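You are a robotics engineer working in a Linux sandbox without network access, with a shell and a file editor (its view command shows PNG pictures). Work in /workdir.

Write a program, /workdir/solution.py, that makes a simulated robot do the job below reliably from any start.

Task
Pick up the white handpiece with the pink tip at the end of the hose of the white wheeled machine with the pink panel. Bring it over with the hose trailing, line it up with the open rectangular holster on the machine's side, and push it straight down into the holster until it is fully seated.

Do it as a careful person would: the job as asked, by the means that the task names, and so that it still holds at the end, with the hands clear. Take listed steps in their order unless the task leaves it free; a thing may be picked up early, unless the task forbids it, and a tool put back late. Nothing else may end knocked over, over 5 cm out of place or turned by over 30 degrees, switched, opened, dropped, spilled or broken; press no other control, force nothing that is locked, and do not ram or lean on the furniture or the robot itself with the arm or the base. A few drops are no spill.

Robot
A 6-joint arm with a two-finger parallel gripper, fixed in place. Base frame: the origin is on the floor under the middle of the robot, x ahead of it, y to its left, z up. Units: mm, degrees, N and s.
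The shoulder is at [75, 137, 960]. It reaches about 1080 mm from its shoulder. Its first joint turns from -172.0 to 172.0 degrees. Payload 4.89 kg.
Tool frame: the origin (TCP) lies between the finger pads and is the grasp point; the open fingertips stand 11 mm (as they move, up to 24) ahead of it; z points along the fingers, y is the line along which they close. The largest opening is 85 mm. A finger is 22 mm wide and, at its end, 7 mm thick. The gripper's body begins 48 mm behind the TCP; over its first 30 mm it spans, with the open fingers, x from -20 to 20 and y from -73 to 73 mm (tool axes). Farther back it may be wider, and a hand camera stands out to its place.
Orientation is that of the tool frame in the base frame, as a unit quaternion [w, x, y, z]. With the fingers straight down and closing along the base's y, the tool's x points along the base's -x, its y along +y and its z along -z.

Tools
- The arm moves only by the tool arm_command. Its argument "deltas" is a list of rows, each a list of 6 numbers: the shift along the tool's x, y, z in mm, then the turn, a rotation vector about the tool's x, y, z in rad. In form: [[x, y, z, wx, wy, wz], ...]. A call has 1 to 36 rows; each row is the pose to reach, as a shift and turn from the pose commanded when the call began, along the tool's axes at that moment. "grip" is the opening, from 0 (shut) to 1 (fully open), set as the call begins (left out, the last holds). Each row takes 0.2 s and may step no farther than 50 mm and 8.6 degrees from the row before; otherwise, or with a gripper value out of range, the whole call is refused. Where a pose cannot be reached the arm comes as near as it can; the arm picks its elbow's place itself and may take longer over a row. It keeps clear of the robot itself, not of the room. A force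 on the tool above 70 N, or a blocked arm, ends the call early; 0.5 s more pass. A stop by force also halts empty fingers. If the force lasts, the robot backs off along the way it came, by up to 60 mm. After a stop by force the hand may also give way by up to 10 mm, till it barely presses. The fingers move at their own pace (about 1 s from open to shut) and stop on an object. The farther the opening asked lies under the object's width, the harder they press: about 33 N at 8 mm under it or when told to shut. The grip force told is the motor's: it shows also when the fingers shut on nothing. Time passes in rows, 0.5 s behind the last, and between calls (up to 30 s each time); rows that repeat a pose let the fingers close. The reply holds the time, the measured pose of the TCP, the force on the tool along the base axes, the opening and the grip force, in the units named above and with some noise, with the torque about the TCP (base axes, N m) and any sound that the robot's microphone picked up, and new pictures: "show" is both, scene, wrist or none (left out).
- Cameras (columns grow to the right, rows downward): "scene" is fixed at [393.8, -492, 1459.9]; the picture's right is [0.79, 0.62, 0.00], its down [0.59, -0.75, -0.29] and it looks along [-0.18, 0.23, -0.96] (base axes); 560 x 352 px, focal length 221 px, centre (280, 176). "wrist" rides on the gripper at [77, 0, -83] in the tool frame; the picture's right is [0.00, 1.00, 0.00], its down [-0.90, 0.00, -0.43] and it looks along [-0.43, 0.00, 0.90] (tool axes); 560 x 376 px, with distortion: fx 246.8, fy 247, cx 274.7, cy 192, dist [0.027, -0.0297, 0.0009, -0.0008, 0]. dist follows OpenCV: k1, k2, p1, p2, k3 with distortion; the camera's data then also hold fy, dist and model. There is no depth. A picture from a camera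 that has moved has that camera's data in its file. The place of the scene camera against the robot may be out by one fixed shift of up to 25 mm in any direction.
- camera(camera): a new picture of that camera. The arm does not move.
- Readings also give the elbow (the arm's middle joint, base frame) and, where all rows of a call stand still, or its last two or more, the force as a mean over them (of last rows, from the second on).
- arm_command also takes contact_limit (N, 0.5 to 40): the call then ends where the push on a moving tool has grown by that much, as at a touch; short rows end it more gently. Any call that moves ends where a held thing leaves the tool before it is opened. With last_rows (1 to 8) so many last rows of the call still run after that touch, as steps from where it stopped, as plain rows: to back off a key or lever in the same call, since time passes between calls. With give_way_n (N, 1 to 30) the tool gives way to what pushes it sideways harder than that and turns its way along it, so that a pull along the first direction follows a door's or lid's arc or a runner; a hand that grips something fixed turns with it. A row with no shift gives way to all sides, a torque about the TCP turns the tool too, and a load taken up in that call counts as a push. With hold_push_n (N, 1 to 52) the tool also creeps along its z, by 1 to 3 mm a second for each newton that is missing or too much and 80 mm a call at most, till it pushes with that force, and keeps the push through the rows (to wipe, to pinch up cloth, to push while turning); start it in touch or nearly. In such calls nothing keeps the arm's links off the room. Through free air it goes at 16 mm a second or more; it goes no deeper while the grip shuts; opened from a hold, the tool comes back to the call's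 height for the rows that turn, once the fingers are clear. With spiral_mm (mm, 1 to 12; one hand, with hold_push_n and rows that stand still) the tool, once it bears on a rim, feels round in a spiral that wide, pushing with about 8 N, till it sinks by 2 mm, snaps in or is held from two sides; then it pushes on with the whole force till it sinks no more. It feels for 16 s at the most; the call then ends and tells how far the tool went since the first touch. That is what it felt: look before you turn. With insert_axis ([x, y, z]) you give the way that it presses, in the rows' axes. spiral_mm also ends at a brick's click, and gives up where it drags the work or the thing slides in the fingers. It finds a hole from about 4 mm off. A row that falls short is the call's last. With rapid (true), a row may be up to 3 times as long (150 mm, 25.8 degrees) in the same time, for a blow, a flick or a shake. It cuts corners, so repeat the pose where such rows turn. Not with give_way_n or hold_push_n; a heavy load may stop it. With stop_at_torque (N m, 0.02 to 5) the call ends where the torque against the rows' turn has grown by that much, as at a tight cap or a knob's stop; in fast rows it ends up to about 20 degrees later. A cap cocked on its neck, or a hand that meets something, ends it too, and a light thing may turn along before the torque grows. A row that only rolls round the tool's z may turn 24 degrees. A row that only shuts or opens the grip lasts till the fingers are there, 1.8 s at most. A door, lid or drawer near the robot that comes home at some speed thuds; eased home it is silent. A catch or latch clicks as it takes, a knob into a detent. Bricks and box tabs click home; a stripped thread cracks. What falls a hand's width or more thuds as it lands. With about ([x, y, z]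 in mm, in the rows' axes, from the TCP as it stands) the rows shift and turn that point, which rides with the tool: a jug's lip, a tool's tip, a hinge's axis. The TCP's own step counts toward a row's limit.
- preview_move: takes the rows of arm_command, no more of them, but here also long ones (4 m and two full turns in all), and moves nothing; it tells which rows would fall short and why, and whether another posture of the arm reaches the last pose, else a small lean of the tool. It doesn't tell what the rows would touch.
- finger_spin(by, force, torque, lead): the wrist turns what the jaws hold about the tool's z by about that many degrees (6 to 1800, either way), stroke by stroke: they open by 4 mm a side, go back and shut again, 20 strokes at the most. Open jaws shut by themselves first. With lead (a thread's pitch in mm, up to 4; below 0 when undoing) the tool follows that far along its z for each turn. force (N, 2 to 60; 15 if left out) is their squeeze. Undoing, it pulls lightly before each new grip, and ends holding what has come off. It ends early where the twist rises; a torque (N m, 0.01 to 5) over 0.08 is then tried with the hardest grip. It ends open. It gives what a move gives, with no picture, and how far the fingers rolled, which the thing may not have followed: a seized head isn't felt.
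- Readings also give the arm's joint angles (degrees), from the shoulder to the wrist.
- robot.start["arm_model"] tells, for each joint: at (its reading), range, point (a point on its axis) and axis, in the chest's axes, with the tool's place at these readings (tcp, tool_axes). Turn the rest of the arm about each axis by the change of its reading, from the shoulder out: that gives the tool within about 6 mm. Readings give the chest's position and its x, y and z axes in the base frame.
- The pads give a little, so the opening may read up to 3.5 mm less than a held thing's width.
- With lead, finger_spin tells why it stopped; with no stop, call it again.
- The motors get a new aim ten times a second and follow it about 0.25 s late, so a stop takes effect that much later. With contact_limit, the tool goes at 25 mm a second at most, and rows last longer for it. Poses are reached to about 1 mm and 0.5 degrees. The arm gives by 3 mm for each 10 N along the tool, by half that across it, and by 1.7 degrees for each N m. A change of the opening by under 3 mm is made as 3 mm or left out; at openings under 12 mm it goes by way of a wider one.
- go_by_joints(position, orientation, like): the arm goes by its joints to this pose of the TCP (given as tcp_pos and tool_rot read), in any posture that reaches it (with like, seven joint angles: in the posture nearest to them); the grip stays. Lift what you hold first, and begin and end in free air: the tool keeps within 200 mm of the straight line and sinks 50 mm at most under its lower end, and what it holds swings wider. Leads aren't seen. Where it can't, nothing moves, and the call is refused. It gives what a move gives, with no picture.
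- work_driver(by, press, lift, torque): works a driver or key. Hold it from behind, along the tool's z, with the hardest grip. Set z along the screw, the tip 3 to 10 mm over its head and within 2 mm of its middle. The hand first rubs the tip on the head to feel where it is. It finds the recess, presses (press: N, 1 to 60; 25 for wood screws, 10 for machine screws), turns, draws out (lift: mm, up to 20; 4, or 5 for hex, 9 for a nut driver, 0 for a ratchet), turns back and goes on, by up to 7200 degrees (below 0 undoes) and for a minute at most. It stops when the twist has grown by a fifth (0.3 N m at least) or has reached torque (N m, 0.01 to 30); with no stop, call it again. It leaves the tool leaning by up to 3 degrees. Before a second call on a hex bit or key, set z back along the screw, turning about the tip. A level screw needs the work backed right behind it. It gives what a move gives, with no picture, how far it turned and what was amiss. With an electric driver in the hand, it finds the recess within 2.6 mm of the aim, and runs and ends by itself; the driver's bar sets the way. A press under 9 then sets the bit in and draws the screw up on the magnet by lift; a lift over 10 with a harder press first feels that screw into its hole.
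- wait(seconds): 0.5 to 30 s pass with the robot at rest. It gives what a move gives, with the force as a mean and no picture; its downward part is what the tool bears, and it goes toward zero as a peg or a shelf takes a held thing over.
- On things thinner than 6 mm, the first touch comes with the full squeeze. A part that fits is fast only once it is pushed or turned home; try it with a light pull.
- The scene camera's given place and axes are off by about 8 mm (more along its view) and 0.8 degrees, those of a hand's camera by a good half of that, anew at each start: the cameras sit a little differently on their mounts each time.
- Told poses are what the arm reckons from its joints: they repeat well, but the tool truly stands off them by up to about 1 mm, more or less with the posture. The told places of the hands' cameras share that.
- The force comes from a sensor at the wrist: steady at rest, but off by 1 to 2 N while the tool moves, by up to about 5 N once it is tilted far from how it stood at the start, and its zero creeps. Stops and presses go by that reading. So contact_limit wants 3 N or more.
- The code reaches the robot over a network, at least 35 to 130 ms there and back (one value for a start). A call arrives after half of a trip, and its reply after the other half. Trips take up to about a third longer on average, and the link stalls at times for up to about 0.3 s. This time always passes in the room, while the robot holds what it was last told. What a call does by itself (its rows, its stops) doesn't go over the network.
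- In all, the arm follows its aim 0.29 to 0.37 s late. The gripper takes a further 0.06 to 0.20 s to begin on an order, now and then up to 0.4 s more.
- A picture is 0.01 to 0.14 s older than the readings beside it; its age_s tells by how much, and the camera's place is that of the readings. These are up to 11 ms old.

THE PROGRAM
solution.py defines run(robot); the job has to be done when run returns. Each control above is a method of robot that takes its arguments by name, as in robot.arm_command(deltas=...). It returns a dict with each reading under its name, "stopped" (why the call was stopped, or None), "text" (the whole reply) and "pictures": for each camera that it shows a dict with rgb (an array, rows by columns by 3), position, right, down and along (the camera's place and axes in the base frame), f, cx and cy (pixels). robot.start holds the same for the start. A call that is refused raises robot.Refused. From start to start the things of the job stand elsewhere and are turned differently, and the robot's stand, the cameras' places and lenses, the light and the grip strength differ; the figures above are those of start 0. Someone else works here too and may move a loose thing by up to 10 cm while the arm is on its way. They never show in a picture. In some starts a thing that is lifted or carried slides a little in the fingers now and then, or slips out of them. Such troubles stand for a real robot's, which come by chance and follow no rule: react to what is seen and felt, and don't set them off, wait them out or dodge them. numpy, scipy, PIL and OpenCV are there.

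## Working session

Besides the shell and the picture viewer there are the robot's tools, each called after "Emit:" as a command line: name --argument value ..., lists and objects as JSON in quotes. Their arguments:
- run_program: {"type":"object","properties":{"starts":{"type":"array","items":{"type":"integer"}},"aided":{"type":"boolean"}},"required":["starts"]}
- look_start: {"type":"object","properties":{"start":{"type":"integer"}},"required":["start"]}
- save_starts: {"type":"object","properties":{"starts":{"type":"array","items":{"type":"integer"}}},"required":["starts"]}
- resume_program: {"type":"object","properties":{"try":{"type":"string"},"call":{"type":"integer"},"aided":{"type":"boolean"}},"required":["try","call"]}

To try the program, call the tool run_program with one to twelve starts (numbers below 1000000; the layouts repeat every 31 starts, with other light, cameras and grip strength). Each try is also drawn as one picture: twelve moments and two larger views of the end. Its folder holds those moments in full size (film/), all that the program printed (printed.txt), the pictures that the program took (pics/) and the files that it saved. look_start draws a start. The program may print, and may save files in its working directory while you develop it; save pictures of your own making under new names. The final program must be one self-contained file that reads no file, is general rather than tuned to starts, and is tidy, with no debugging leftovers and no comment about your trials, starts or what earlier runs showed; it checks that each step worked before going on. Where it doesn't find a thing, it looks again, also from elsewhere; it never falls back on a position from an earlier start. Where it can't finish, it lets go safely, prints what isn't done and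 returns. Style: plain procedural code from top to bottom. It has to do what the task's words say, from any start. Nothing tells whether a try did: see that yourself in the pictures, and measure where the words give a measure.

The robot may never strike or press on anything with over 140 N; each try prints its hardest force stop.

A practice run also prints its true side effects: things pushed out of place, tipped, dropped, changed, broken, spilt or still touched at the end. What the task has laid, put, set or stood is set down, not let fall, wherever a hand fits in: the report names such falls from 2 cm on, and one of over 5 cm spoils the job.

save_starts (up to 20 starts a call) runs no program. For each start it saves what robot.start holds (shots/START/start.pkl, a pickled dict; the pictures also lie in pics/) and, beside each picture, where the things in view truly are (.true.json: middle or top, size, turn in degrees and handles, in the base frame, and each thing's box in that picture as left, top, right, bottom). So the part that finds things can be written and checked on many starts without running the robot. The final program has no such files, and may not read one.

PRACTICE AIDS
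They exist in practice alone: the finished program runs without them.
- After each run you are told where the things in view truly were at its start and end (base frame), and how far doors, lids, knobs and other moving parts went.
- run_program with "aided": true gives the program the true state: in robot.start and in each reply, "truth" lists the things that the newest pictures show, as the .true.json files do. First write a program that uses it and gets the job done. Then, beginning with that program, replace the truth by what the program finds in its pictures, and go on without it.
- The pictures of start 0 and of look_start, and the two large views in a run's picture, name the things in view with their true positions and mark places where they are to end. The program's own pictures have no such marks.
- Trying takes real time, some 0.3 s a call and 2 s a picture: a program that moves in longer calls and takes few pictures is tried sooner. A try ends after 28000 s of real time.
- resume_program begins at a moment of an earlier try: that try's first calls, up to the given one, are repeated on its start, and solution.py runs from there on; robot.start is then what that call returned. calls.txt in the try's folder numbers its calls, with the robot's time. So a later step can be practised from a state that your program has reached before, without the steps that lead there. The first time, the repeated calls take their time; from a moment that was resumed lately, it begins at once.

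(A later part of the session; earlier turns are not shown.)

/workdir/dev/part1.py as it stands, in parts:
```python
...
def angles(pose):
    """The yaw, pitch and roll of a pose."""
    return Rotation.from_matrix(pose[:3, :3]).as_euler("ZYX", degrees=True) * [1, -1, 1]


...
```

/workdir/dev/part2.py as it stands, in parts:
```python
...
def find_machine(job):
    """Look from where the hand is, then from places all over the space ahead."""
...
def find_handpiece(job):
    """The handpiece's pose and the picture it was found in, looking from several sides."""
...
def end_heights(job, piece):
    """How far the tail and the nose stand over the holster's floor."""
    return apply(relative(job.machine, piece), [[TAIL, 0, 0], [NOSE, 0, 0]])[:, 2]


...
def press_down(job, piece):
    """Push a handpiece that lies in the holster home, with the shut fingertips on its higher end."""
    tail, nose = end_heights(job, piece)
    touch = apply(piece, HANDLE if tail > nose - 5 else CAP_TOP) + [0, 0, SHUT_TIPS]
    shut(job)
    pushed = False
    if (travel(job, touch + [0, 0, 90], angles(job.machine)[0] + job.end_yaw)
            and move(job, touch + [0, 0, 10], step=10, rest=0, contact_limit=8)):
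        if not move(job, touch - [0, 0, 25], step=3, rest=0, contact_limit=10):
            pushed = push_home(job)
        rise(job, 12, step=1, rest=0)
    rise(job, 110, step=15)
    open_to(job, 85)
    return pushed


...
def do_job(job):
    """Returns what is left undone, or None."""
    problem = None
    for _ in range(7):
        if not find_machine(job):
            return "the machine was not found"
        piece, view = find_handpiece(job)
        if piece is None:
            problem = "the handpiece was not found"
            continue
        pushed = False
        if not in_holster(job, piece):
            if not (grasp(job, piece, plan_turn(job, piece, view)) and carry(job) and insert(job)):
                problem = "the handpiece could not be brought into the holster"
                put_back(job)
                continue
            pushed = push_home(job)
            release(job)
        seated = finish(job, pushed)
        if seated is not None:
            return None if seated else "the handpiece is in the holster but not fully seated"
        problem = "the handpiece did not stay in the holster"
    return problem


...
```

```bash
cd /workdir && cat dev/part1.py; cat dev/tail.py; cat runs/025_start77/out.txt | head -80
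```

```text
"""Take the handpiece off its table and seat it in the holster of the light-pulse machine.

Everything is found with the wrist camera. The pink panel and its screen give the machine's
holster and the error of the camera's mount; the pink cap and trigger give the handpiece.
Poses are 4 x 4 matrices; units are mm, degrees and N.
"""
import contextlib
import itertools
from types import SimpleNamespace

import cv2
import numpy as np
from scipy.optimize import least_squares
from scipy.spatial.transform import Rotation


# ---------------------------------------------------------------- frames

def frame(place=(0, 0, 0), yaw=0.0, pitch=0.0, roll=0.0):
    """A pose; a positive pitch raises its x axis."""
    pose = np.eye(4)
    pose[:3, :3] = Rotation.from_euler("ZYX", [yaw, -pitch, roll], degrees=True).as_matrix()
    pose[:3, 3] = place
    return pose


def angles(pose):
    """The yaw, pitch and roll of a pose."""
    return Rotation.from_matrix(pose[:3, :3]).as_euler("ZYX", degrees=True) * [1, -1, 1]


def apply(pose, points):
    return np.asarray(points, float) @ pose[:3, :3].T + pose[:3, 3]


def relative(base, pose):
    return np.linalg.inv(base) @ pose


def wrap(angle, lowest=-180.0):
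    return (angle - lowest) % 360 + lowest


# ---------------------------------------------------------------- shapes

def on_panel(xs, ys, lifts=(0,)):
    return np.array([[x, y, 47 + 0.371 * x + lift] for x in xs for y in ys for lift in lifts])


def rounded_ring(middle, half_length, half_width, radius, height):
    return [[middle + i * (half_length - radius + radius * np.cos(t)),
             j * (half_width - radius + radius * np.sin(t)), height]
            for t in np.radians([0, 30, 60, 90]) for i in (1, -1) for j in (1, -1)]


# The machine's frame lies in the middle of the holster's floor, x along the holster toward the
# machine's back, y toward the machine.
HOLSTER_HEIGHT = 779.0
SCREEN = on_panel((-63.8, 17.8), (156.9, 286.9), (0, 0.7))
PANEL = on_panel((-119.6, 53.5), (97.3, 346.6))

# The handpiece's frame lies in the middle of its underside, x toward the head, z up.
CAP = np.array(rounded_ring(48.1, 26.0, 18.6, 11.5, 84.6) + rounded_ring(48.7, 27.7, 19.5, 12.2, 89.2)
               + rounded_ring(48.6, 26.3, 17.9, 10.1, 96.2) + rounded_ring(48.4, 21.1, 13.1, 5.2, 100.4))
TRIGGER = np.array(rounded_ring(-16.6, 8, 8, 8, 56.4) + rounded_ring(-16.6, 8, 8, 8, 60.1))
WINDOW = np.array(list(itertools.product((83.8, 90.4), (-11.7, 11.7), (33.9, 73.0))))
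CAP_AREA = 1950.0
CLEAR_SLOPE = 0.52  # farther down in the wrist picture the hand hides things

# A model lists convex parts, the nearest first: corners, colour map, and the least drop of that
# map across the part's outline (below zero for a rise).
MACHINE = [(SCREEN, "pink", -8), (PANEL, "pink", 8)]
HANDPIECE = [(CAP, "tint", 0.08), (TRIGGER, "tint", 0.08)]


# ---------------------------------------------------------------- pictures

def make_view(picture):
    rgb = cv2.GaussianBlur(picture["rgb"].astype(np.float32), (0, 0), 0.8)
    pink, grey = rgb @ np.float32([0.35, -1, 0.65]), rgb.mean(2)
    camera = frame(picture["position"])
    axes = np.array([picture["right"], picture["down"], picture["along"]], float).T
    camera[:3, :3] = Rotation.from_matrix(axes).as_matrix()
    lens = np.array([[picture["f"], 0, picture["cx"]], [0, picture.get("fy", picture["f"]), picture["cy"]], [0, 0, 1.0]])
    return dict(pink=pink, tint=pink / (grey + 15), blue=rgb @ np.float32([-1, 0.5, 0.5]) / (grey + 15), grey=grey,
                camera=camera, lens=lens, f=picture["f"], dist=np.array(picture.get("dist", np.zeros(5)), float))


def project(view, mount, pose, points):
    """Where a thing's points appear, as undistorted slopes from the camera's axis."""
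    seen = apply(relative(view["camera"] @ mount, pose), points)
    return seen[..., :2] / np.maximum(seen[..., 2:], 5)


def sample(view, colour, slopes):
    """A colour map's values at these slopes; NaN outside the picture."""
    x, y = slopes[..., 0], slopes[..., 1]
    k1, k2, p1, p2, k3 = view["dist"]
    r2 = np.minimum(x * x + y * y, 2.5)
    gain = 1 + r2 * (k1 + r2 * (k2 + r2 * k3))
    (fx, _, cx), (_, fy, cy), _ = view["lens"]
    columns = cx + fx * (x * gain + 2 * p1 * x * y + p2 * (r2 + 2 * x * x))
    rows = cy + fy * (y * gain + 2 * p2 * x * y + p1 * (r2 + 2 * y * y))
    return cv2.remap(view[colour], np.float32(columns), np.float32(rows), cv2.INTER_LINEAR,
                     borderMode=cv2.BORDER_CONSTANT, borderValue=float("nan"))


def outlines(view, mask, least_area):
    """The outlines of a mask's patches that lie wholly in the picture, as slopes, largest first."""
    mask = cv2.morphologyEx(np.uint8(mask), cv2.MORPH_OPEN, np.ones((3, 3), np.uint8))
    found = []
    contours = cv2.findContours(mask, cv2.RETR_EXTERNAL, cv2.CHAIN_APPROX_NONE)[0]
    for contour in sorted(contours, key=cv2.contourArea, reverse=True):
        x, y, width, height = cv2.boundingRect(contour)
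        whole = x > 0 and y > 0 and x + width < mask.shape[1] and y + height < mask.shape[0]
        if whole and cv2.contourArea(contour) >= least_area:
            found.append(cv2.undistortPoints(np.float64(contour), view["lens"], view["dist"])[:, 0])
    return found


def at_height(view, mount, slopes, height):
    """Where the rays with these slopes reach a height."""
    camera = view["camera"] @ mount
    rays = np.insert(slopes, 2, 1, axis=-1) @ camera[:3, :3].T
    return camera[:3, 3] + rays * (height - camera[2, 3]) / np.minimum(rays[..., 2:], -1e-3)


def hull(points):
    """The corners, sides and outward normals of the convex outline of flat points."""
    corners = points[cv2.convexHull(np.float32(points), returnPoints=False).ravel()]
    sides = np.roll(corners, -1, 0) - corners
    normals = sides[:, ::-1] * [1, -1] / (np.linalg.norm(sides, axis=1, keepdims=True) + 1e-12)
    return corners, sides, normals


def outside(shape, points):
    """How far points lie outside the convex outline of a flat shape."""
    corners, _, normals = hull(shape)
    return (points @ normals.T - (corners * normals).sum(1)).max(1)


def trace(view, shape, colour, drop, reach, covers):
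    """Edge points within reach (px) of a shape's outline, and the number of places looked at."""
    corners, sides, normals = hull(shape)
    ends = np.r_[0, np.cumsum(np.linalg.norm(sides, axis=1))]
    along = np.arange(0, ends[-1], max(3 / view["f"], ends[-1] / 160))
    side = np.searchsorted(ends, along, "right") - 1
    places = corners[side] + sides[side] * ((along - ends[side]) / np.diff(ends)[side])[:, None]
    normals = normals[side] / view["f"]
    steps = np.arange(-reach - 1.5, reach + 1.6, 0.5)
    profiles = sample(view, colour, places[:, None] + normals[:, None] * steps[:, None])
    visible = np.isfinite(profiles[:, len(steps) // 2]) & (places[:, 1] < CLEAR_SLOPE)
    for cover in covers:
        visible &= outside(cover, places) > 3 / view["f"]
    drops = np.nan_to_num(profiles[:, :-4] - profiles[:, 4:]) / drop
    best = drops[:, 1:-1].argmax(1) + 1
    before, peak, after = (drops[np.arange(len(best)), best + k] for k in (-1, 0, 1))
    offsets = steps[best + 2] + 0.25 * (after - before) / np.maximum(2 * peak - before - after, 1e-6)
    if colour == "tint":
        offsets += 0.5  # dividing by the brightness draws an edge toward the darker, pink side
    good = visible & (peak > 1) & (peak >= before) & (peak >= after)
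    return (places + normals * offsets[:, None])[good], visible.sum()


def fit(marks, pose, mount, slack, blur):
    """Lay outlines on marks (view, corners, points), heeding little what is off by over blur px.

    slack tells how far the pose may well be out in x, y, z, yaw, pitch and roll, and, with six
    numbers more, the camera's mount. Returns the pose, the mount and each point's miss in px.
    """
    slack = np.r_[slack, np.zeros(12 - len(slack))]

    def shifted(shares):
        shift = np.zeros(12)
        shift[slack > 0] = shares * slack[slack > 0]
        return pose @ frame(shift[:3], *shift[3:6]), mount @ frame(shift[6:9], *shift[9:])

    def misses(new_pose, new_mount):
        return np.concatenate([outside(project(view, new_mount, new_pose, corners), points) * view["f"]
                               for view, corners, points in marks])

    def costs(shares):
        miss = misses(*shifted(shares)) / blur
        return np.r_[np.sign(miss) * np.sqrt(np.log1p(miss * miss)), shares]

    result = shifted(least_squares(costs, np.zeros(np.count_nonzero(slack)), max_nfev=25, ftol=1e-4).x)
    return *result, misses(*result)


def refine(views, model, pose, mount, slack, reaches=(10, 5, 3)):
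    """Fit a model to the edges near it. Returns pose, mount and the share of its outline found."""
    for reach in reaches:
        marks, looked = [], 0
        for view in views:
            shapes = [project(view, mount, pose, corners) for corners, _, _ in model]
            for k, (corners, colour, drop) in enumerate(model):
                points, count = trace(view, shapes[k], colour, drop, reach, shapes[:k])
                marks.append((view, corners, points))
                looked += count
        if sum(len(points) for _, _, points in marks) < 25:
            return pose, mount, 0.0
        pose, mount, misses = fit(marks, pose, mount, slack, reach / 4)
    return pose, mount, np.sum(np.abs(misses) < 1.5) / looked


def spot_machine(view):
    """The machine's frame from a dark screen set in pink, or None."""
    mount, slack = np.eye(4), (40, 40, 0, 20, 0, 0)
    middle = SCREEN.mean(0)
    pink = view["tint"] > 0.2
    if pink.sum() < 500:
        return None
    best, best_share = None, 0.5
    for outline in outlines(view, ~pink & (view["grey"] < 0.35 * np.median(view["grey"][pink])), 300):
        flat = at_height(view, mount, outline, HOLSTER_HEIGHT + middle[2])
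        centre, size, turn = cv2.minAreaRect(np.float32(flat[:, :2]))
        if not (45 < min(size) < 130 and 100 < max(size) < 190):
            continue
        for yaw in turn + 90 * np.arange(4):
            guess = frame([*centre, HOLSTER_HEIGHT], yaw) @ frame([-middle[0], -middle[1], 0])
            guess = fit([(view, SCREEN, outline[::3])], guess, mount, slack, 4)[0]
            guess, _, share = refine([view], MACHINE, guess, mount, (10, 10, 4, 5, 1, 1))
            if share > best_share:
                best, best_share = frame([*guess[:2, 3], HOLSTER_HEIGHT], angles(guess)[0]), share
    return best


def spot_handpiece(view, mount, lean=0):
    """The handpiece's frame from a pink cap with the trigger behind it, or None."""
    camera = view["camera"] @ mount
    patches = outlines(view, view["tint"] > 0.25, 12)[:12]
    areas = [cv2.contourArea(np.float32(hull(patch)[0])) for patch in patches]
    cap_middle, trigger_middle = CAP.mean(0), TRIGGER.mean(0)
    slack = (30, 30, 30, 15, lean, lean)
    best, best_share = None, 0.6
    for (cap, cap_area), (trigger, trigger_area) in itertools.permutations(zip(patches, areas), 2):
        if not 0.02 < trigger_area / cap_area < 0.22:
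            continue
        ray = np.r_[cap.mean(0), 1]
        head = apply(camera, ray * np.sqrt(CAP_AREA / cap_area * np.linalg.norm(ray)))
        axis = head - at_height(view, mount, trigger.mean(0), head[2] - cap_middle[2] + trigger_middle[2])
        if not 35 < np.linalg.norm(axis[:2]) < 100:
            continue
        guess = frame(head, np.degrees(np.arctan2(axis[1], axis[0]))) @ frame(-cap_middle)
        guess = fit([(view, CAP, cap[::2]), (view, TRIGGER, trigger)], guess, mount, slack, 3)[0]
        guess, _, share = refine([view], HANDPIECE, guess, mount, slack, (4, 3))
        if share > best_share:
            best, best_share = guess, share
    return best


def hose_score(view, mount, piece, side):
    """How well the picture shows a tube that curls from the tail to the left (1) or right (-1)."""
    along = np.arange(0, 240, 4.0)
    curls = itertools.product(np.radians(np.arange(90, 200, 8)), np.geomspace(15, 130, 14), np.arange(5, 55, 6))
    bend, ease, lead = np.array(list(curls)).T[..., None]
    heading = bend * (1 - np.exp(-np.maximum(along - lead, 0) / ease))
    x, y = -90 - 4 * np.cumsum(np.cos(heading), 1), 4 * np.cumsum(np.sin(heading), 1)
    z = np.broadcast_to(15 + 26 * np.exp(-along / 90), x.shape)

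    def contrast(offset):
        lines = [np.stack([x + k * np.sin(heading), side * (y + k * np.cos(heading)), z], -1)
                 for k in (offset - 2.5, offset + 2.5)]
        inner, outer = (np.log(sample(view, "grey", project(view, mount, piece, line)) + 10) for line in lines)
        return np.tanh(np.abs(cv2.blur(np.nan_to_num(outer - inner), (7, 1))) / 0.15)

    return (np.sqrt(contrast(11) * contrast(-11)) - 0.5 * contrast(0))[:, 8:].mean(1).max()


import pickle,time
OUT=[];LOG=[];DEPTH=[0]
np.set_printoptions(precision=1,suppress=True,linewidth=200)
def _thing(r,name):
    t=r.get('truth')
    if isinstance(t,dict): t=t.get('things',t)
    for x in t or []:
        if x['name']==name: return x
def _fmt(v,job):
    if isinstance(v,np.ndarray) and v.shape==(4,4):
        p=relative(job.machine,v); return 'pose%s%s'%(apply(p,[0,0,50]),angles(p))
    if isinstance(v,tuple): return ' '.join(_fmt(x,job) for x in v)
    if isinstance(v,dict): return ''
    return str(v)
def _wrap(name):
    f=globals()[name]
    def g(job,*a,**k):
        OUT.append('  '*DEPTH[0]+'> '+name); n=len(OUT); DEPTH[0]+=1
        try: v=f(job,*a,**k)
        finally: DEPTH[0]-=1
        if len(OUT)==n: OUT.pop()
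        x=''
        if 'machine' in name and job.machine is not None: x='M%s %.1f mount%s%s'%(job.machine[:2,3],angles(job.machine)[0],job.mount[:3,3],angles(job.mount))
        if name=='plan_turn': x='flip %d end %d'%(job.flip,job.end_yaw)
        OUT.append('  '*DEPTH[0]+'< %s %s %s'%(name,_fmt(v,job),x)); return v
    globals()[name]=g
for _n in 'measure_machine follow_machine find_handpiece find_in_hand plan_turn grasp carry insert push_home release put_back look_in_holster press_down stand_up well_held finish'.split():
    if _n in globals(): _wrap(_n)
_command=command
def command(job,rows,**k):
    ok=_command(job,rows,**k); r=job.now; LOG.append(r)
    p=hand_place(job); m=frame(yaw=-hand_yaw(job)-job.flip)
    if job.machine is not None: p=apply(np.linalg.inv(job.machine),p)
    OUT.append('  '*DEPTH[0]+'#%d t%.0f %s y%.0f F%s T%s w%.1f %s %s'%(len(LOG),r['clock'],p,hand_yaw(job),apply(m,r.get('mean force',r['wrist_force'])),np.round(apply(m,r['wrist_torque'])*100).astype(int),r['gripper_width'],(r['stopped'] or '')[:70],r.get('heard','') or ''))
    return ok
def look(job):
    r=job.robot.camera(camera='wrist'); LOG.append(r)
    h=_thing(r,'light pulse handpiece'); o=_thing(r,'handpiece holster'); k=_thing(r,'handpiece trigger button'); s=''
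    if job.machine is not None:
        inv=np.linalg.inv(job.machine)
        if h: s+=' hp%s yaw %.0f tilt %d'%(apply(inv,h['centre']),wrap(h['yaw']+90-angles(job.machine)[0]),h['tilt'])
        if k: s+=' up%s'%(np.round(-inv[:3,:3]@k['axis']*57.3).astype(int)[:2])
        if o: s+=' holster%s'%apply(inv,o['top'])[:2]
    OUT.append('  '*DEPTH[0]+'#%d look'%len(LOG)+s)
    return make_view(r['pictures']['wrist'])
_run=run
def run(robot):
    try: _run(robot)
    finally:
        pickle.dump(LOG,open('log.pkl','wb')); open('out.txt','w').write('\n'.join(OUT)+'\n')
#1 look
< measure_machine False 
#2 t4 [ 619.9  -50.  1049.6] y0 F[0.3 0.5 0.5] T[-3 -4  2] w85.1  
#3 look
> measure_machine
  #4 t6 [ -0.2 170.4 279.8] y3 F[0.1 0.3 0.4] T[ 6 -6  0] w85.1  
  #5 look hp[  51.7 -191.7  -67. ] yaw -97 tilt 0 holster[-3.8 -3.6]
  #6 t9 [ 20.1 259.6 259.4] y-82 F[-0.2 -0.   0.2] T[ 1 -2  3] w85.1  
  #7 look hp[  51.7 -191.7  -67. ] yaw -97 tilt 0 holster[-3.8 -3.6]
  #8 t12 [ 29.1 170.  240. ] y-162 F[ 0.2 -0.5  0.3] T[ 7 -2  2] w85.1  
  #9 look hp[  51.7 -191.7  -67. ] yaw -97 tilt 0 holster[-3.8 -3.6]
< measure_machine True M[ 689.8 -131.8] 3.0 mount[-4.2 -0.4 -6.5][-0.1 -0.2 -0. ]
> find_handpiece
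  #10 t17 [   1.3 -201.2  249.9] y-5 F[-0.3  0.2  0.4] T[-3 -2  1] w85.1  
  #11 t19 [   0.4 -220.1  249.8] y3 F[-0.2  0.1  0.2] T[-1  0  0] w85.1  
  #12 look hp[  54.3 -188.4  -67. ] yaw -97 tilt 0 up[0 0] holster[-0.8 -0.2]
< find_handpiece pose[  54.6 -186.9  -68.6][-97.  -0.   0.]  
MODE cw
< plan_turn -94.00447823655871 flip 0 end 0
> grasp
  #13 t22 [  49.9 -219.7  220.9] y86 F[0.1 0.1 0.3] T[-3 -1  2] w85.1  
  #14 t24 [  50.5 -219.2   75.1] y86 F[0.  0.3 0.6] T[-2 -5  1] w85.1  
  #15 look hp[  54.3 -188.4  -67. ] yaw -97 tilt 0 up[0 0] holster[-0.8 -0.2]
  #16 t25 [  50.  -220.7    5.9] y86 F[-0. -0.  0.] T[ 6 -3  0] w85.1  
  #17 look hp[  54.3 -188.4  -67. ] yaw -97 tilt 0 up[0 0] holster[-0.8 -0.2]
  #18 t29 [  49.6 -220.9  -52.8] y86 F[-0.2 -0.4  0.8] T[ 5 -5  0] w85.1  
  #19 t32 [  49.8 -221.   -52.6] y86 F[-0.  -0.4  0.9] T[-16 -10  11] w50.0  
  > well_held
    #20 look hp[  54.3 -188.4  -67. ] yaw -97 tilt 0 up[0 0] holster[-0.8 -0.2]
    < find_in_hand pose[  54.7 -187.8  -66.5][-97.1  -0.5   0.9] 
  < well_held True 
< grasp True 
> carry
  #21 t34 [  49.3 -220.8   -7.9] y86 F[-0.4 -0.8 -6.6] T[  3 -36   9] w50.0  
  > well_held
    #22 look hp[  53.3 -189.3  -23. ] yaw -97 tilt 1 up[-1  1] holster[-0.8 -0.2]
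    < find_in_hand pose[  54.1 -187.4  -21.7][-97.1  -0.5   1.1] 
  < well_held True 
  #23 t37 [  50.8 -221.6   62.2] y86 F[-0.1 -1.1 -7.5] T[  6 -52  14] w50.0  
  #24 t40 [   9.3 -215.2   62.1] y49 F[ 1.6 -2.2 -7.9] T[-11 -69  60] w50.0  
  #25 t43 [ -18.  -197.8   62.1] y11 F[ 3.7 -1.7 -7.5] T[-14 -91  74] w50.0  
  #26 t45 [ -33.7 -179.6   61.4] y-26 F[ 6.4 -2.9 -6.7] T[ -32 -122  114] w50.0  
  #27 t48 [ -26.4 -169.4   63.5] y-65 F[ 7.6 -0.5 -4.9] T[ -17 -132   86] w50.3  
  #28 t51 [  -5.8 -169.8   63. ] y-103 F[ 5.9  2.3 -3.5] T[ 17 -97  47] w50.3  
  #29 t54 [  11.7 -181.3   64.3] y-139 F[ 2.   2.3 -1.5] T[ 26 -34  50] w50.3  
  #30 t57 [  16.7 -201.2   62.6] y-176 F[-0.8 -0.1 -0.2] T[-4 37 88] w50.3  
  #31 t59 [  17.  -187.8  159.2] y-178 F[-1.6  1.5 -5.8] T[66 14 27] w50.3  
  #32 t62 [ 33.6  -0.2 157.4] y-177 F[-1.6  0.7 -5.4] T[40 41 33] w50.0  
< carry True 
> insert
  #33 look hp[  3.2  -0.4 127. ] yaw -0 tilt 17 up[-17   0] holster[-0.8 -0.2]
  < follow_machine 0.9010416666666666 M[ 688.5 -131.9] 3.1 mount[-4.2 -0.4 -6.5][-0.1 -0.2 -0. ]
  < find_in_hand pose[  3.3  -1.5 130.2][ 1.  14.7 -0.8] 
  #34 t64 [ 17.1   0.2 137.3] y-178 F[-1.7  0.1 -4.1] T[39 55 40] w50.0  
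  #35 look hp[-12.5   0.6 107. ] yaw -1 tilt 18 up[-17   0] holster[ 0.5 -0.1]
  < follow_machine 0.8563218390804598 M[ 688.5 -131.6] 3.0 mount[-4.2 -0.4 -6.5][-0.1 -0.2 -0. ]
  < find_in_hand pose[-14.5  -0.  110.1][-0.2 14.9  0.3] 
  #36 t66 [ 17.1  -0.1 137.2] y-178 F[-1.5  0.  -3.8] T[41 57 40] w50.0  
  #37 t68 [17.7 -1.2 98.3] y-177 F[ 2.4 -0.5 -0.9] T[28 57 55] w50.0  
  #38 t70 [24.3 -0.2 83.2] y-177 F[ 1.6  0.4 -0.6] T[31 56 44] w50.0  
  #39 t72 [30.6 -1.1 70.9] y-178 F[-4.1  2.6 10.4] T[20 39 25] w50.0  
  #40 look hp[-2.5 -0.3 50. ] yaw -1 tilt 0 up[0 0] holster[ 0.5 -0.5]
  < find_in_hand pose[-3.6 -1.1 50.5][-0.5 -0.3  0.3] 
< insert True 
> push_home
  #41 t76 [33.7 -2.1 59.4] y-178 F[-4.7  3.4 40.9] T[65 37 47] w50.0  
  #42 t79 [32.2 -1.1 60. ] y-178 F[1.5 0.3 7.6] T[ 41 -23  29] w50.0  
< push_home True 
> release
  #43 t82 [32.4 -2.7 60.6] y-178 F[ 0.7 -2.8  1.1] T[7 7 7] w55.1  
  #44 t84 [32.  -2.4 60.9] y-178 F[ 0.9 -3.   0.4] T[14  3  5] w62.5  
  #45 t85 [31.4 -1.7 69.9] y-178 F[ 0.7 -3.6 -2.2] T[10 -1  7] w62.5  
  #46 t88 [30.6 -3.5 69.1] y-178 F[ 0.9 -2.9 -1.3] T[7 2 6] w72.9  
  #47 t92 [ 30.5   0.1 199.9] y-178 F[-0.2  0.1  0.1] T[-2  5 -1] w72.5  
  #48 t94 [ 30.5   0.  200.4] y-178 F[-0.   0.1 -0.1] T[-6  4 -1] w85.1  
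< release None 
> finish
  > look_in_holster
    #49 t95 [ 10.    0.2 204.7] y-177 F[-0.1  0.2  0.3] T[ 0  6 -1] w85.1  
    #50 look hp[ -0.7 -21.4  60. ] yaw -0 tilt 30 up[  4 -28] holster[ 3.4 -1.6]
```

```bash
cd /workdir && sed -n 80,140p runs/025_start77/out.txt; cat dev/sum.py; cat dev/exp_t.py
```

```text
    #50 look hp[ -0.7 -21.4  60. ] yaw -0 tilt 30 up[  4 -28] holster[ 3.4 -1.6]
    #51 t97 [-80.    0.4 205.9] y-177 F[-0.5  0.1  0.1] T[ 1  3 -1] w85.1  
    #52 look hp[ -0.7 -21.4  60. ] yaw -0 tilt 30 up[  4 -28] holster[ 3.4 -1.6]
    < follow_machine 0.826271186440678 M[ 690.8 -132.6] 3.3 mount[-4.2 -0.4 -6.5][-0.1 -0.2 -0. ]
  < look_in_holster pose[ -3.8 -19.   59.9][ 0.7 -3.2 27.4] 
  > press_down
    #53 t100 [-82.1   2.  205.8] y-177 F[0.2 0.1 0.1] T[ 1  3 -1] w0.0  
    #54 t102 [-58.3 -23.9 182.8] y-177 F[0.1 0.1 0.6] T[-11   1   2] w0.0  
    #55 t106 [-58.2 -22.8 103.4] y-177 F[-0.1  0.   0.7] T[ 0 -1  3] w0.0  
    #56 t109 [-58.3 -22.5  67.3] y-177 F[-0.2  0.   0.5] T[-1 -1  1] w0.0  
    #57 t112 [-58.3 -22.6  79.7] y-177 F[0.  0.  0.3] T[ 0  0 -1] w0.0  
    #58 t114 [-58.  -22.3 189.9] y-177 F[-0.1 -0.   0.2] T[ 1  3 -2] w0.0  
    #59 t118 [-58.  -22.3 189.9] y-177 F[ 0.  -0.3 -0. ] T[ 5  3 -2] w85.1  
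  < press_down False 
  > look_in_holster
    #60 t119 [  9.6  -0.5 204.2] y-177 F[-0.   0.1  0.5] T[ 1 -8  0] w85.1  
    #61 look hp[ -48.4 -147.8  -93. ] yaw 131 tilt 90 up[ 36 -45] holster[ 1.2 -0.4]
    #62 t121 [-79.6   0.6 205.1] y-177 F[-0.3 -0.   0.2] T[3 9 0] w85.1  
    #63 look hp[ -48.4 -147.8  -93. ] yaw 131 tilt 90 up[ 36 -45] holster[ 1.2 -0.4]
    < follow_machine 0.8130434782608695 M[ 691.4 -132.2] 3.5 mount[-4.2 -0.4 -6.5][-0.1 -0.2 -0. ]
  < look_in_holster None 
< finish None 
#64 t122 [-80.4   0.1 271.3] y-177 F[ 0.2 -0.3 -0.3] T[ 4  4 -1] w85.1  
#65 t127 [-10.3 147.6 279.3] y-20 F[0.3 0.1 0.8] T[0 6 0] w85.1  
#66 t129 [  0.4 170.1 279.9] y3 F[0.4 0.1 0.4] T[-7  7 -2] w85.1  
#67 look hp[ -49.5 -148.1  -93. ] yaw 131 tilt 90 holster[ 0.6 -0.8]
> measure_machine
  #68 t130 [ -0.1 169.8 279.6] y3 F[ 0.1 -0.1  0.6] T[5 5 0] w85.1  
  #69 look hp[ -52.6 -151.2  -93. ] yaw 131 tilt 90 holster[-3.1 -3.7]
  #70 t134 [ 20.  259.7 260. ] y-82 F[-0.1 -0.1  0.6] T[ 6 -1 -2] w85.1  
  #71 look hp[ -52.6 -151.2  -93. ] yaw 131 tilt 90 holster[-3.1 -3.7]
  #72 t137 [ 30.6 170.4 239.6] y-162 F[0.1 0.1 0.6] T[-3  0 -2] w85.1  
  #73 look hp[ -52.6 -151.2  -93. ] yaw 131 tilt 90 holster[-3.1 -3.7]
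< measure_machine True M[ 691.  -132.2] 2.9 mount[-3.3 -0.8 -6.6][ 0.3 -0.  -0. ]
> find_handpiece
  #74 t142 [   0.4 -201.1  250.2] y-5 F[ 0.2 -0.4  0.4] T[ 7  0 -1] w85.1  
  #75 t143 [   0.2 -219.7  250.1] y3 F[-0.1  0.1  0.8] T[ 3 -4 -2] w85.1  
  #76 look hp[ -47.6 -148.6  -93. ] yaw 131 tilt 90 up[ 36 -45] holster[ 1.  -0.9]
  #77 t148 [  75.8 -220.3  249.8] y-154 F[-0.5 -0.2  0.6] T[ 0 -4  0] w85.1  
  #78 t150 [  80.2 -220.3  250.3] y-162 F[-0.3  0.   0.5] T[ 1 -3 -2] w85.1  
  #79 look hp[ -47.6 -148.6  -93. ] yaw 131 tilt 90 up[ 36 -45] holster[ 1.  -0.9]
  #80 t153 [  59.7 -129.7  249.8] y-87 F[-0.   0.2  0.3] T[ 2 -3 -1] w85.1  
  #81 look hp[ -47.6 -148.6  -93. ] yaw 131 tilt 90 up[ 36 -45] holster[ 1.  -0.9]
  #82 t157 [-119.7 -150.7  249.9] y3 F[0.2 0.1 0.3] T[-4 -5  0] w85.1  
  #83 look hp[ -47.6 -148.6  -93. ] yaw 131 tilt 90 up[ 36 -45] holster[ 1.  -0.9]
  #84 t159 [  48.7 -384.5  250.1] y3 F[ 0.1 -0.3  0.5] T[5 2 1] w85.1  
  #85 t160 [  49.6 -385.   250. ] y3 F[ 0.4 -0.   0.4] T[2 4 0] w85.1  
  #86 t161 [  49.3 -386.3  248.6] y3 F[ 0.1 -0.2  1. ] T[ 4 -1  0] w85.1  
  #87 t162 [  49.7 -387.   248.4] y3 F[-0.1 -0.2  0.3] T[ 5 -3  1] w85.1  
  #88 t163 [  50.4 -387.6  248.4] y3 F[ 0.1 -0.3  0.4] T[ 6 -1  1] w85.1  
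  #89 t164 [  50.1 -388.5  248.6] y3 F[-0.  -0.3  0.4] T[5 0 2] w85.1  
  #90 look hp[ -47.6 -148.6  -93. ] yaw 131 tilt 90 up[ 36 -45] holster[ 1.  -0.9]
  #91 t167 [ 38.9   0.1 248.3] y3 F[ 0.2 -0.3  0.4] T[-7  1  1] w85.1  
  #92 look hp[ -47.6 -148.6  -93. ] yaw 131 tilt 90 up[ 36 -45] holster[ 1.  -0.9]
< find_handpiece None None 
#93 t170 [  0.4 169.2 280.9] y3 F[ 0.2 -0.3  0.4] T[-4  2  0] w85.1  
#94 look hp[ -47.6 -148.6  -93. ] yaw 131 tilt 90 holster[ 1.  -0.9]
> measure_machine
  #95 t171 [  0.3 170.6 279.9] y3 F[0.3 0.2 0.5] T[-6  5  1] w85.1  
  #96 look hp[ -52.5 -150.9  -93. ] yaw 131 tilt 90 holster[-3.1 -3.5]
  #97 t175 [ 19.8 259.1 259.3] y-82 F[-0.   0.2  0.7] T[-6 -5  0] w85.1  
import sys,glob,re
for d in sorted(glob.glob('runs/%s_*'%sys.argv[1]),key=lambda d:int(d.split('start')[1])):
    L=open(d+'/out.txt').read().splitlines()
    plan=[l.split()[2:] for l in L if '< plan_turn' in l]
    fails=[l.strip()[2:].split()[0] for l in L if re.search(r'< \w+ (False|None None)',l) or '< find_in_hand None' in l or '< look_in_holster None' in l]
    stops=[l.strip()[:4]+l.split('stopped')[1][10:40] for l in L if 'stopped' in l and 'force on the tool changed' not in l]
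    inc=False; F=0;T=0;W=[]
    for l in L:
        if '> carry' in l: inc=True
        if '< carry' in l: inc=False
        m=re.search(r'F\[(.*?)\] T\[(.*?)\] w([\d.]+)',l)
        if inc and m:
            f=[float(x) for x in m[1].split()]; t=[float(x) for x in m[2].split()]
            F=max(F,(f[0]**2+f[1]**2)**.5); T=max(T,abs(t[2])); W.append(float(m[3]))
    fm=[float(l.split()[2]) for l in L if '< follow_machine' in l]
    hp=[l.split('look')[1] for l in L if 'look hp' in l][-1:]
    est=[l.split('look_in_holster')[1].strip() for l in L if '< look_in_holster' in l][-1:]
    print(d[9:],' '.join('%.0f/%s/%s'%(float(p[0]),p[2],p[4]) for p in plan),'F%.0f Tz%.0f w%.0f-%.0f'%(F,T,min(W or [0]),max(W or [0])),'fm%.2f'%min(fm or [9]),'press%d'%sum('< press_down' in l for l in L),*fails,*stops,*(hp or est),'|',open(d+'/printed.txt').read().strip()[:60].replace('The handpiece is seated in its holster.','ok'))

# experiments chosen by the layout
_find_handpiece=find_handpiece; N=[0]; MODE=[None]
def find_handpiece(job):
    p,v=_find_handpiece(job); N[0]+=1
    if N[0]==1:
        h=angles(relative(job.machine,p))[0]
        MODE[0]='cw' if -105<h<-90 else 'moved' if -60<h<-40 else 'cap'
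        OUT.append('MODE '+MODE[0])
        if MODE[0]=='moved': p=frame((60,-70,0))@p@frame(yaw=20)
    return p,v
_plan=plan_turn
def plan_turn(job,p,v):
    y=_plan(job,p,v)
    if MODE[0]=='cw': job.flip,job.end_yaw=180,-180; y+=180
    return y
_carry=carry
def carry(job):
    global well_held
    if MODE[0]=='cap' and N[0]==1:
        open_to(job,70); rise(job,38,step=10); shut(job); job.route=[(hand_place(job),hand_yaw(job))]
        w=well_held; well_held=lambda job:True
        try: return _carry(job)
        finally: well_held=w
    return _carry(job)
```

```bash
cd /workdir && python3 - <<'E'
s=open('dev/part2.py').read()
s=s.replace('''        tail, nose = end_heights(job, piece)
        flat = tail < (1.5 if presses_left == 2 else 4) and nose < 5
        if (pushed and flat) or not presses_left:
            return pushed and tail + nose < 12
''','''        tail, nose = end_heights(job, piece)
        home = pushed and abs(angles(piece)[2]) < 12
        flat = tail < (1.5 if presses_left == 2 else 4) and nose < 5
        if (home and flat) or not presses_left:
            return home and tail + nose < 12
''')
s=s.replace('''        piece, view = find_handpiece(job)
        if piece is None:
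            problem = "the handpiece was not found"
            continue
''','''        piece, view = find_handpiece(job)
        if piece is None and find_machine(job):
            piece, view = find_handpiece(job)
        if piece is None:
            return "the handpiece was not found"
''')
open('dev/part2.py','w').write(s)
E
cat dev/part1.py dev/part2.py > solution.py && python3 -c "import solution" && python3 -m pyflakes solution.py; awk 'length>120' solution.py; wc solution.py
```

```text
    lens = np.array([[picture["f"], 0, picture["cx"]], [0, picture.get("fy", picture["f"]), picture["cy"]], [0, 0, 1.0]])
  672  3832 29360 solution.py
python3.13: No module named pyflakes
```

Emit:
run_program --starts '[93,95,96,98,100,101,103,105,107,108]'

```text
start 93: the program ran to its end; ended at 86 s after 48 calls; force stops 0; side effects: none; picture: runs/026_start93/film.png
truly, at the start (base frame, mm): light pulse handpiece middle [665.0, -407.0, 712.0], turned 67.0 degrees; handpiece trigger button middle [681.0, -414.0, 717.0], slid to -0.0 (shut 0.0, open 4.0); handpiece hose middle [714.0, -243.0, 672.0]
truly, at the end (base frame, mm): light pulse handpiece middle [671.0, -195.0, 829.0], turned -84.0 degrees; handpiece holster top [675.0, -191.0, 779.0], turned -90.0 degrees; handpiece trigger button middle [654.0, -197.0, 834.0], slid to -0.0 (shut 0.0, open 4.0); light pulse machine ready button middle [575.0, -42.0, 789.0], slid to -0.0 (shut 0.0, open 4.0); handpiece hose middle [581.0, -240.0, 725.0]; light pulse machine plus button middle [576.0, 68.0, 789.0], slid to -0.0 (shut 0.0, open 4.0); light pulse machine minus button middle [576.0, 108.0, 789.0], slid to -0.0 (shut 0.0, open 4.0)
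truly, parts that move: handpiece trigger button slides from 0 (shut) to 4 (open) mm: -0 at the start, -0 to -0 on the way, -0 at the end; light pulse machine minus button slides from 0 (shut) to 4 (open) mm: -0 at the start, -0 to -0 on the way, -0 at the end; light pulse machine ready button slides from 0 (shut) to 4 (open) mm: -0 at the start, -0 to -0 on the way, -0 at the end; light pulse machine plus button slides from 0 (shut) to 4 (open) mm: -0 at the start, -0 to -0 on the way, -0 at the end; stool seat turns from 0 (shut) to 360 (open) degrees: -0 at the start, -0 to -0 on the way, -0 at the end
The handpiece is seated in its holster.

start 95: the program ran to its end; ended at 80 s after 45 calls; force stops 0; side effects: none; picture: runs/026_start95/film.png
truly, at the start (base frame, mm): light pulse handpiece middle [767.0, -410.0, 712.0], turned 2.0 degrees; handpiece holster top [673.0, -157.0, 779.0], turned -86.0 degrees; charging dock middle [-2984.0, -711.0, 894.0], turned 113.0 degrees; light pulse machine plus button middle [555.0, 94.0, 789.0], slid to -0.0 (shut 0.0, open 4.0); light pulse machine minus button middle [552.0, 134.0, 789.0], slid to -0.0 (shut 0.0, open 4.0); light pulse machine ready button middle [562.0, -16.0, 789.0], slid to -0.0 (shut 0.0, open 4.0)
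truly, at the end (base frame, mm): light pulse handpiece middle [673.0, -162.0, 829.0], turned 88.0 degrees; handpiece holster top [673.0, -158.0, 779.0], turned -86.0 degrees; charging dock middle [-2984.0, -711.0, 894.0], turned 113.0 degrees; handpiece trigger button middle [690.0, -162.0, 834.0], slid to -0.0 (shut 0.0, open 4.0); handpiece hose middle [624.0, -240.0, 729.0]; light pulse machine ready button middle [563.0, -16.0, 789.0], slid to -0.0 (shut 0.0, open 4.0); light pulse machine plus button middle [555.0, 93.0, 789.0], slid to -0.0 (shut 0.0, open 4.0); light pulse machine minus button middle [552.0, 133.0, 789.0], slid to -0.0 (shut 0.0, open 4.0)
truly, parts that move: light pulse machine plus button slides from 0 (shut) to 4 (open) mm: -0 at the start, -0 to -0 on the way, -0 at the end; light pulse machine minus button slides from 0 (shut) to 4 (open) mm: -0 at the start, -0 to -0 on the way, -0 at the end; light pulse machine ready button slides from 0 (shut) to 4 (open) mm: -0 at the start, -0 to -0 on the way, -0 at the end; handpiece trigger button slides from 0 (shut) to 4 (open) mm: -0 at the start, -0 to -0 on the way, -0 at the end
The handpiece is seated in its holster.

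start 96: the program ran to its end; ended at 86 s after 49 calls; force stops 0; side effects: none; picture: runs/026_start96/film.png
truly, at the start (base frame, mm): light pulse handpiece middle [801.0, -388.0, 712.0], turned -11.0 degrees; handpiece holster top [664.0, -148.0, 779.0], turned -84.0 degrees
truly, at the end (base frame, mm): light pulse handpiece middle [670.0, -151.0, 829.0], turned 91.0 degrees; handpiece holster top [665.0, -148.0, 779.0], turned -84.0 degrees; handpiece trigger button middle [687.0, -151.0, 834.0], slid to -0.0 (shut 0.0, open 4.0); handpiece hose middle [693.0, -196.0, 725.0]; light pulse machine ready button middle [549.0, -11.0, 789.0], slid to -0.0 (shut 0.0, open 4.0); light pulse machine plus button middle [537.0, 99.0, 789.0], slid to -0.0 (shut 0.0, open 4.0); light pulse machine minus button middle [533.0, 138.0, 789.0], slid to -0.0 (shut 0.0, open 4.0)
truly, parts that move: light pulse machine minus button slides from 0 (shut) to 4 (open) mm: -0 at the start, -0 to -0 on the way, -0 at the end; light pulse machine ready button slides from 0 (shut) to 4 (open) mm: -0 at the start, -0 to -0 on the way, -0 at the end; light pulse machine plus button slides from 0 (shut) to 4 (open) mm: -0 at the start, -0 to -0 on the way, -0 at the end; handpiece trigger button slides from 0 (shut) to 4 (open) mm: -0 at the start, -0 to -0 on the way, -0 at the end
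The handpiece is seated in its holster.

start 98: the program ran to its end; ended at 77 s after 47 calls; force stops 0; side effects: none; picture: runs/026_start98/film.png
truly, at the start (base frame, mm): light pulse handpiece middle [678.0, -337.0, 712.0], turned -99.0 degrees; handpiece holster top [672.0, -201.0, 779.0], turned -93.0 degrees; light pulse machine plus button middle [584.0, 62.0, 789.0], slid to -0.0 (shut 0.0, open 4.0); handpiece trigger button middle [661.0, -334.0, 717.0], slid to -0.0 (shut 0.0, open 4.0); light pulse machine minus button middle [586.0, 102.0, 789.0], slid to -0.0 (shut 0.0, open 4.0)
truly, at the end (base frame, mm): light pulse handpiece middle [670.0, -204.0, 829.0], turned -88.0 degrees; handpiece holster top [675.0, -201.0, 779.0], turned -92.0 degrees; handpiece trigger button middle [653.0, -205.0, 834.0], slid to -0.0 (shut 0.0, open 4.0); light pulse machine ready button middle [581.0, -48.0, 789.0], slid to -0.0 (shut 0.0, open 4.0); light pulse machine plus button middle [585.0, 62.0, 789.0], slid to -0.0 (shut 0.0, open 4.0); light pulse machine minus button middle [587.0, 102.0, 789.0], slid to -0.0 (shut 0.0, open 4.0); handpiece hose middle [484.0, -166.0, 634.0]
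truly, parts that move: light pulse machine plus button slides from 0 (shut) to 4 (open) mm: -0 at the start, -0 to -0 on the way, -0 at the end; handpiece trigger button slides from 0 (shut) to 4 (open) mm: -0 at the start, -0 to -0 on the way, -0 at the end; light pulse machine minus button slides from 0 (shut) to 4 (open) mm: -0 at the start, -0 to -0 on the way, -0 at the end; light pulse machine ready button slides from 0 (shut) to 4 (open) mm: -0 at the start, -0 to -0 on the way, -0 at the end
The handpiece is seated in its holster.

start 100: the program ran to its end; ended at 86 s after 46 calls; force stops 0; side effects: none; picture: runs/026_start100/film.png
truly, at the start (base frame, mm): light pulse handpiece middle [784.0, -362.0, 712.0], turned -18.0 degrees; handpiece holster top [739.0, -99.0, 779.0], turned -85.0 degrees; light pulse machine plus button middle [618.0, 151.0, 789.0], slid to -0.0 (shut 0.0, open 4.0); light pulse machine minus button middle [614.0, 191.0, 789.0], slid to -0.0 (shut 0.0, open 4.0); light pulse machine ready button middle [627.0, 41.0, 789.0], slid to -0.0 (shut 0.0, open 4.0)
truly, at the end (base frame, mm): light pulse handpiece middle [737.0, -104.0, 829.0], turned 89.0 degrees; handpiece holster top [739.0, -99.0, 779.0], turned -85.0 degrees; handpiece trigger button middle [754.0, -104.0, 834.0], slid to -0.0 (shut 0.0, open 4.0); light pulse machine ready button middle [627.0, 41.0, 789.0], slid to -0.0 (shut 0.0, open 4.0); handpiece hose middle [687.0, -182.0, 727.0]; light pulse machine plus button middle [618.0, 150.0, 789.0], slid to -0.0 (shut 0.0, open 4.0); light pulse machine minus button middle [614.0, 190.0, 789.0], slid to -0.0 (shut 0.0, open 4.0)
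truly, parts that move: light pulse machine plus button slides from 0 (shut) to 4 (open) mm: -0 at the start, -0 to -0 on the way, -0 at the end; light pulse machine minus button slides from 0 (shut) to 4 (open) mm: -0 at the start, -0 to -0 on the way, -0 at the end; light pulse machine ready button slides from 0 (shut) to 4 (open) mm: -0 at the start, -0 to -0 on the way, -0 at the end; handpiece trigger button slides from 0 (shut) to 4 (open) mm: -0 at the start, -0 to -0 on the way, -0 at the end
The handpiece is seated in its holster.

start 101: the program ran to its end; ended at 75 s after 43 calls; force stops 0; side effects: none; picture: runs/026_start101/film.png
truly, at the start (base frame, mm): light pulse handpiece middle [739.0, -356.0, 712.0], turned -80.0 degrees; handpiece holster top [680.0, -191.0, 779.0], turned -87.0 degrees; charging dock middle [-2939.0, -662.0, 894.0], turned 40.0 degrees; light pulse machine ready button middle [573.0, -46.0, 789.0], slid to -0.0 (shut 0.0, open 4.0); light pulse machine plus button middle [568.0, 63.0, 789.0], slid to -0.0 (shut 0.0, open 4.0); light pulse machine minus button middle [567.0, 103.0, 789.0], slid to -0.0 (shut 0.0, open 4.0)
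truly, at the end (base frame, mm): light pulse handpiece middle [677.0, -192.0, 831.0], turned -82.0 degrees; handpiece holster top [681.0, -191.0, 779.0], turned -87.0 degrees; charging dock middle [-2939.0, -662.0, 894.0], turned 40.0 degrees; handpiece trigger button middle [660.0, -193.0, 836.0], slid to -0.0 (shut 0.0, open 4.0); light pulse machine ready button middle [574.0, -46.0, 789.0], slid to -0.0 (shut 0.0, open 4.0); light pulse machine plus button middle [569.0, 63.0, 789.0], slid to -0.0 (shut 0.0, open 4.0); light pulse machine minus button middle [567.0, 103.0, 789.0], slid to -0.0 (shut 0.0, open 4.0); handpiece hose middle [489.0, -177.0, 636.0]
truly, parts that move: light pulse machine ready button slides from 0 (shut) to 4 (open) mm: -0 at the start, -0 to -0 on the way, -0 at the end; light pulse machine plus button slides from 0 (shut) to 4 (open) mm: -0 at the start, -0 to -0 on the way, -0 at the end; light pulse machine minus button slides from 0 (shut) to 4 (open) mm: -0 at the start, -0 to -0 on the way, -0 at the end; handpiece trigger button slides from 0 (shut) to 4 (open) mm: -0 at the start, -0 to -0 on the way, -0 at the end
The handpiece is seated in its holster.

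start 103: the program ran to its end; ended at 73 s after 44 calls; force stops 0; side effects: none; picture: runs/026_start103/film.png
truly, at the start (base frame, mm): light pulse handpiece middle [625.0, -591.0, 712.0], turned -92.0 degrees; handpiece holster top [656.0, -333.0, 779.0], turned -97.0 degrees; light pulse machine plus button middle [586.0, -64.0, 789.0], slid to -0.0 (shut 0.0, open 4.0); light pulse machine ready button middle [573.0, -174.0, 789.0], slid to -0.0 (shut 0.0, open 4.0); light pulse machine minus button middle [591.0, -25.0, 789.0], slid to -0.0 (shut 0.0, open 4.0)
truly, at the end (base frame, mm): light pulse handpiece middle [655.0, -334.0, 831.0], turned -92.0 degrees; handpiece holster top [657.0, -333.0, 779.0], turned -96.0 degrees; handpiece trigger button middle [638.0, -333.0, 836.0], slid to -0.0 (shut 0.0, open 4.0); light pulse machine ready button middle [574.0, -174.0, 789.0], slid to -0.0 (shut 0.0, open 4.0); light pulse machine plus button middle [587.0, -65.0, 789.0], slid to -0.0 (shut 0.0, open 4.0); light pulse machine minus button middle [591.0, -25.0, 789.0], slid to -0.0 (shut 0.0, open 4.0); handpiece hose middle [472.0, -292.0, 636.0]
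truly, parts that move: light pulse machine plus button slides from 0 (shut) to 4 (open) mm: -0 at the start, -0 to -0 on the way, -0 at the end; light pulse machine ready button slides from 0 (shut) to 4 (open) mm: -0 at the start, -0 to -0 on the way, -0 at the end; light pulse machine minus button slides from 0 (shut) to 4 (open) mm: -0 at the start, -0 to -0 on the way, -0 at the end; handpiece trigger button slides from 0 (shut) to 4 (open) mm: -0 at the start, -0 to -0 on the way, -0 at the end
The handpiece is seated in its holster.

start 105: the program ran to its end; ended at 86 s after 47 calls; force stops 0; side effects: none; picture: runs/026_start105/film.png
truly, at the start (base frame, mm): light pulse handpiece middle [715.0, -531.0, 712.0], turned 8.0 degrees; handpiece holster top [652.0, -207.0, 779.0], turned -89.0 degrees; handpiece hose middle [550.0, -421.0, 675.0]
truly, at the end (base frame, mm): light pulse handpiece middle [658.0, -207.0, 829.0], turned 92.0 degrees; handpiece holster top [653.0, -207.0, 779.0], turned -89.0 degrees; handpiece trigger button middle [675.0, -206.0, 834.0], slid to -0.0 (shut 0.0, open 4.0); handpiece hose middle [606.0, -284.0, 734.0]; light pulse machine ready button middle [549.0, -61.0, 789.0], slid to -0.0 (shut 0.0, open 4.0); light pulse machine plus button middle [546.0, 49.0, 789.0], slid to -0.0 (shut 0.0, open 4.0); light pulse machine minus button middle [545.0, 89.0, 789.0], slid to -0.0 (shut 0.0, open 4.0)
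truly, parts that move: light pulse machine plus button slides from 0 (shut) to 4 (open) mm: -0 at the start, -0 to -0 on the way, -0 at the end; light pulse machine minus button slides from 0 (shut) to 4 (open) mm: -0 at the start, -0 to -0 on the way, -0 at the end; light pulse machine ready button slides from 0 (shut) to 4 (open) mm: -0 at the start, -0 to -0 on the way, -0 at the end; handpiece trigger button slides from 0 (shut) to 4 (open) mm: -0 at the start, -0 to -0 on the way, -0 at the end
The handpiece is seated in its holster.

start 107: the program ran to its end; ended at 82 s after 48 calls; force stops 0; side effects: none; picture: runs/026_start107/film.png
truly, at the start (base frame, mm): light pulse handpiece middle [640.0, -484.0, 712.0], turned -8.0 degrees; handpiece holster top [701.0, -248.0, 779.0], turned -95.0 degrees; charging dock middle [-3048.0, -196.0, 894.0], turned -16.0 degrees; light pulse machine ready button middle [615.0, -90.0, 789.0], slid to -0.0 (shut 0.0, open 4.0)
truly, at the end (base frame, mm): light pulse handpiece middle [699.0, -252.0, 829.0], turned 79.0 degrees; handpiece holster top [702.0, -248.0, 779.0], turned -95.0 degrees; charging dock middle [-3048.0, -196.0, 894.0], turned -16.0 degrees; handpiece trigger button middle [716.0, -255.0, 834.0], slid to -0.0 (shut 0.0, open 4.0); light pulse machine ready button middle [616.0, -91.0, 789.0], slid to -0.0 (shut 0.0, open 4.0); handpiece hose middle [634.0, -319.0, 725.0]; light pulse machine plus button middle [626.0, 19.0, 789.0], slid to -0.0 (shut 0.0, open 4.0); light pulse machine minus button middle [629.0, 59.0, 789.0], slid to -0.0 (shut 0.0, open 4.0)
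truly, parts that move: light pulse machine ready button slides from 0 (shut) to 4 (open) mm: -0 at the start, -0 to -0 on the way, -0 at the end; light pulse machine plus button slides from 0 (shut) to 4 (open) mm: -0 at the start, -0 to -0 on the way, -0 at the end; light pulse machine minus button slides from 0 (shut) to 4 (open) mm: -0 at the start, -0 to -0 on the way, -0 at the end; handpiece trigger button slides from 0 (shut) to 4 (open) mm: -0 at the start, -0 to -0 on the way, -0 at the end; stool seat turns from 0 (shut) to 360 (open) degrees: -0 at the start, -0 to -0 on the way, -0 at the end
The handpiece is seated in its holster.

start 108: the program ran to its end; ended at 85 s after 48 calls; force stops 0; side effects: none; picture: runs/026_start108/film.png
truly, at the start (base frame, mm): light pulse handpiece middle [754.0, -317.0, 712.0], turned 176.0 degrees; handpiece holster top [689.0, -132.0, 779.0], turned -87.0 degrees
truly, at the end (base frame, mm): light pulse handpiece middle [696.0, -133.0, 831.0], turned -92.0 degrees; handpiece holster top [692.0, -133.0, 779.0], turned -87.0 degrees; handpiece trigger button middle [679.0, -132.0, 836.0], slid to -0.0 (shut 0.0, open 4.0); light pulse machine ready button middle [584.0, 10.0, 789.0], slid to -0.0 (shut 0.0, open 4.0); light pulse machine plus button middle [578.0, 120.0, 789.0], slid to -0.0 (shut 0.0, open 4.0); light pulse machine minus button middle [575.0, 160.0, 789.0], slid to -0.0 (shut 0.0, open 4.0); handpiece hose middle [517.0, -105.0, 632.0]
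truly, parts that move: light pulse machine ready button slides from 0 (shut) to 4 (open) mm: -0 at the start, -0 to -0 on the way, -0 at the end; light pulse machine plus button slides from 0 (shut) to 4 (open) mm: -0 at the start, -0 to -0 on the way, -0 at the end; light pulse machine minus button slides from 0 (shut) to 4 (open) mm: -0 at the start, -0 to -0 on the way, -0 at the end; handpiece trigger button slides from 0 (shut) to 4 (open) mm: -0 at the start, -0 to -0 on the way, -0 at the end
The handpiece is seated in its holster.
```

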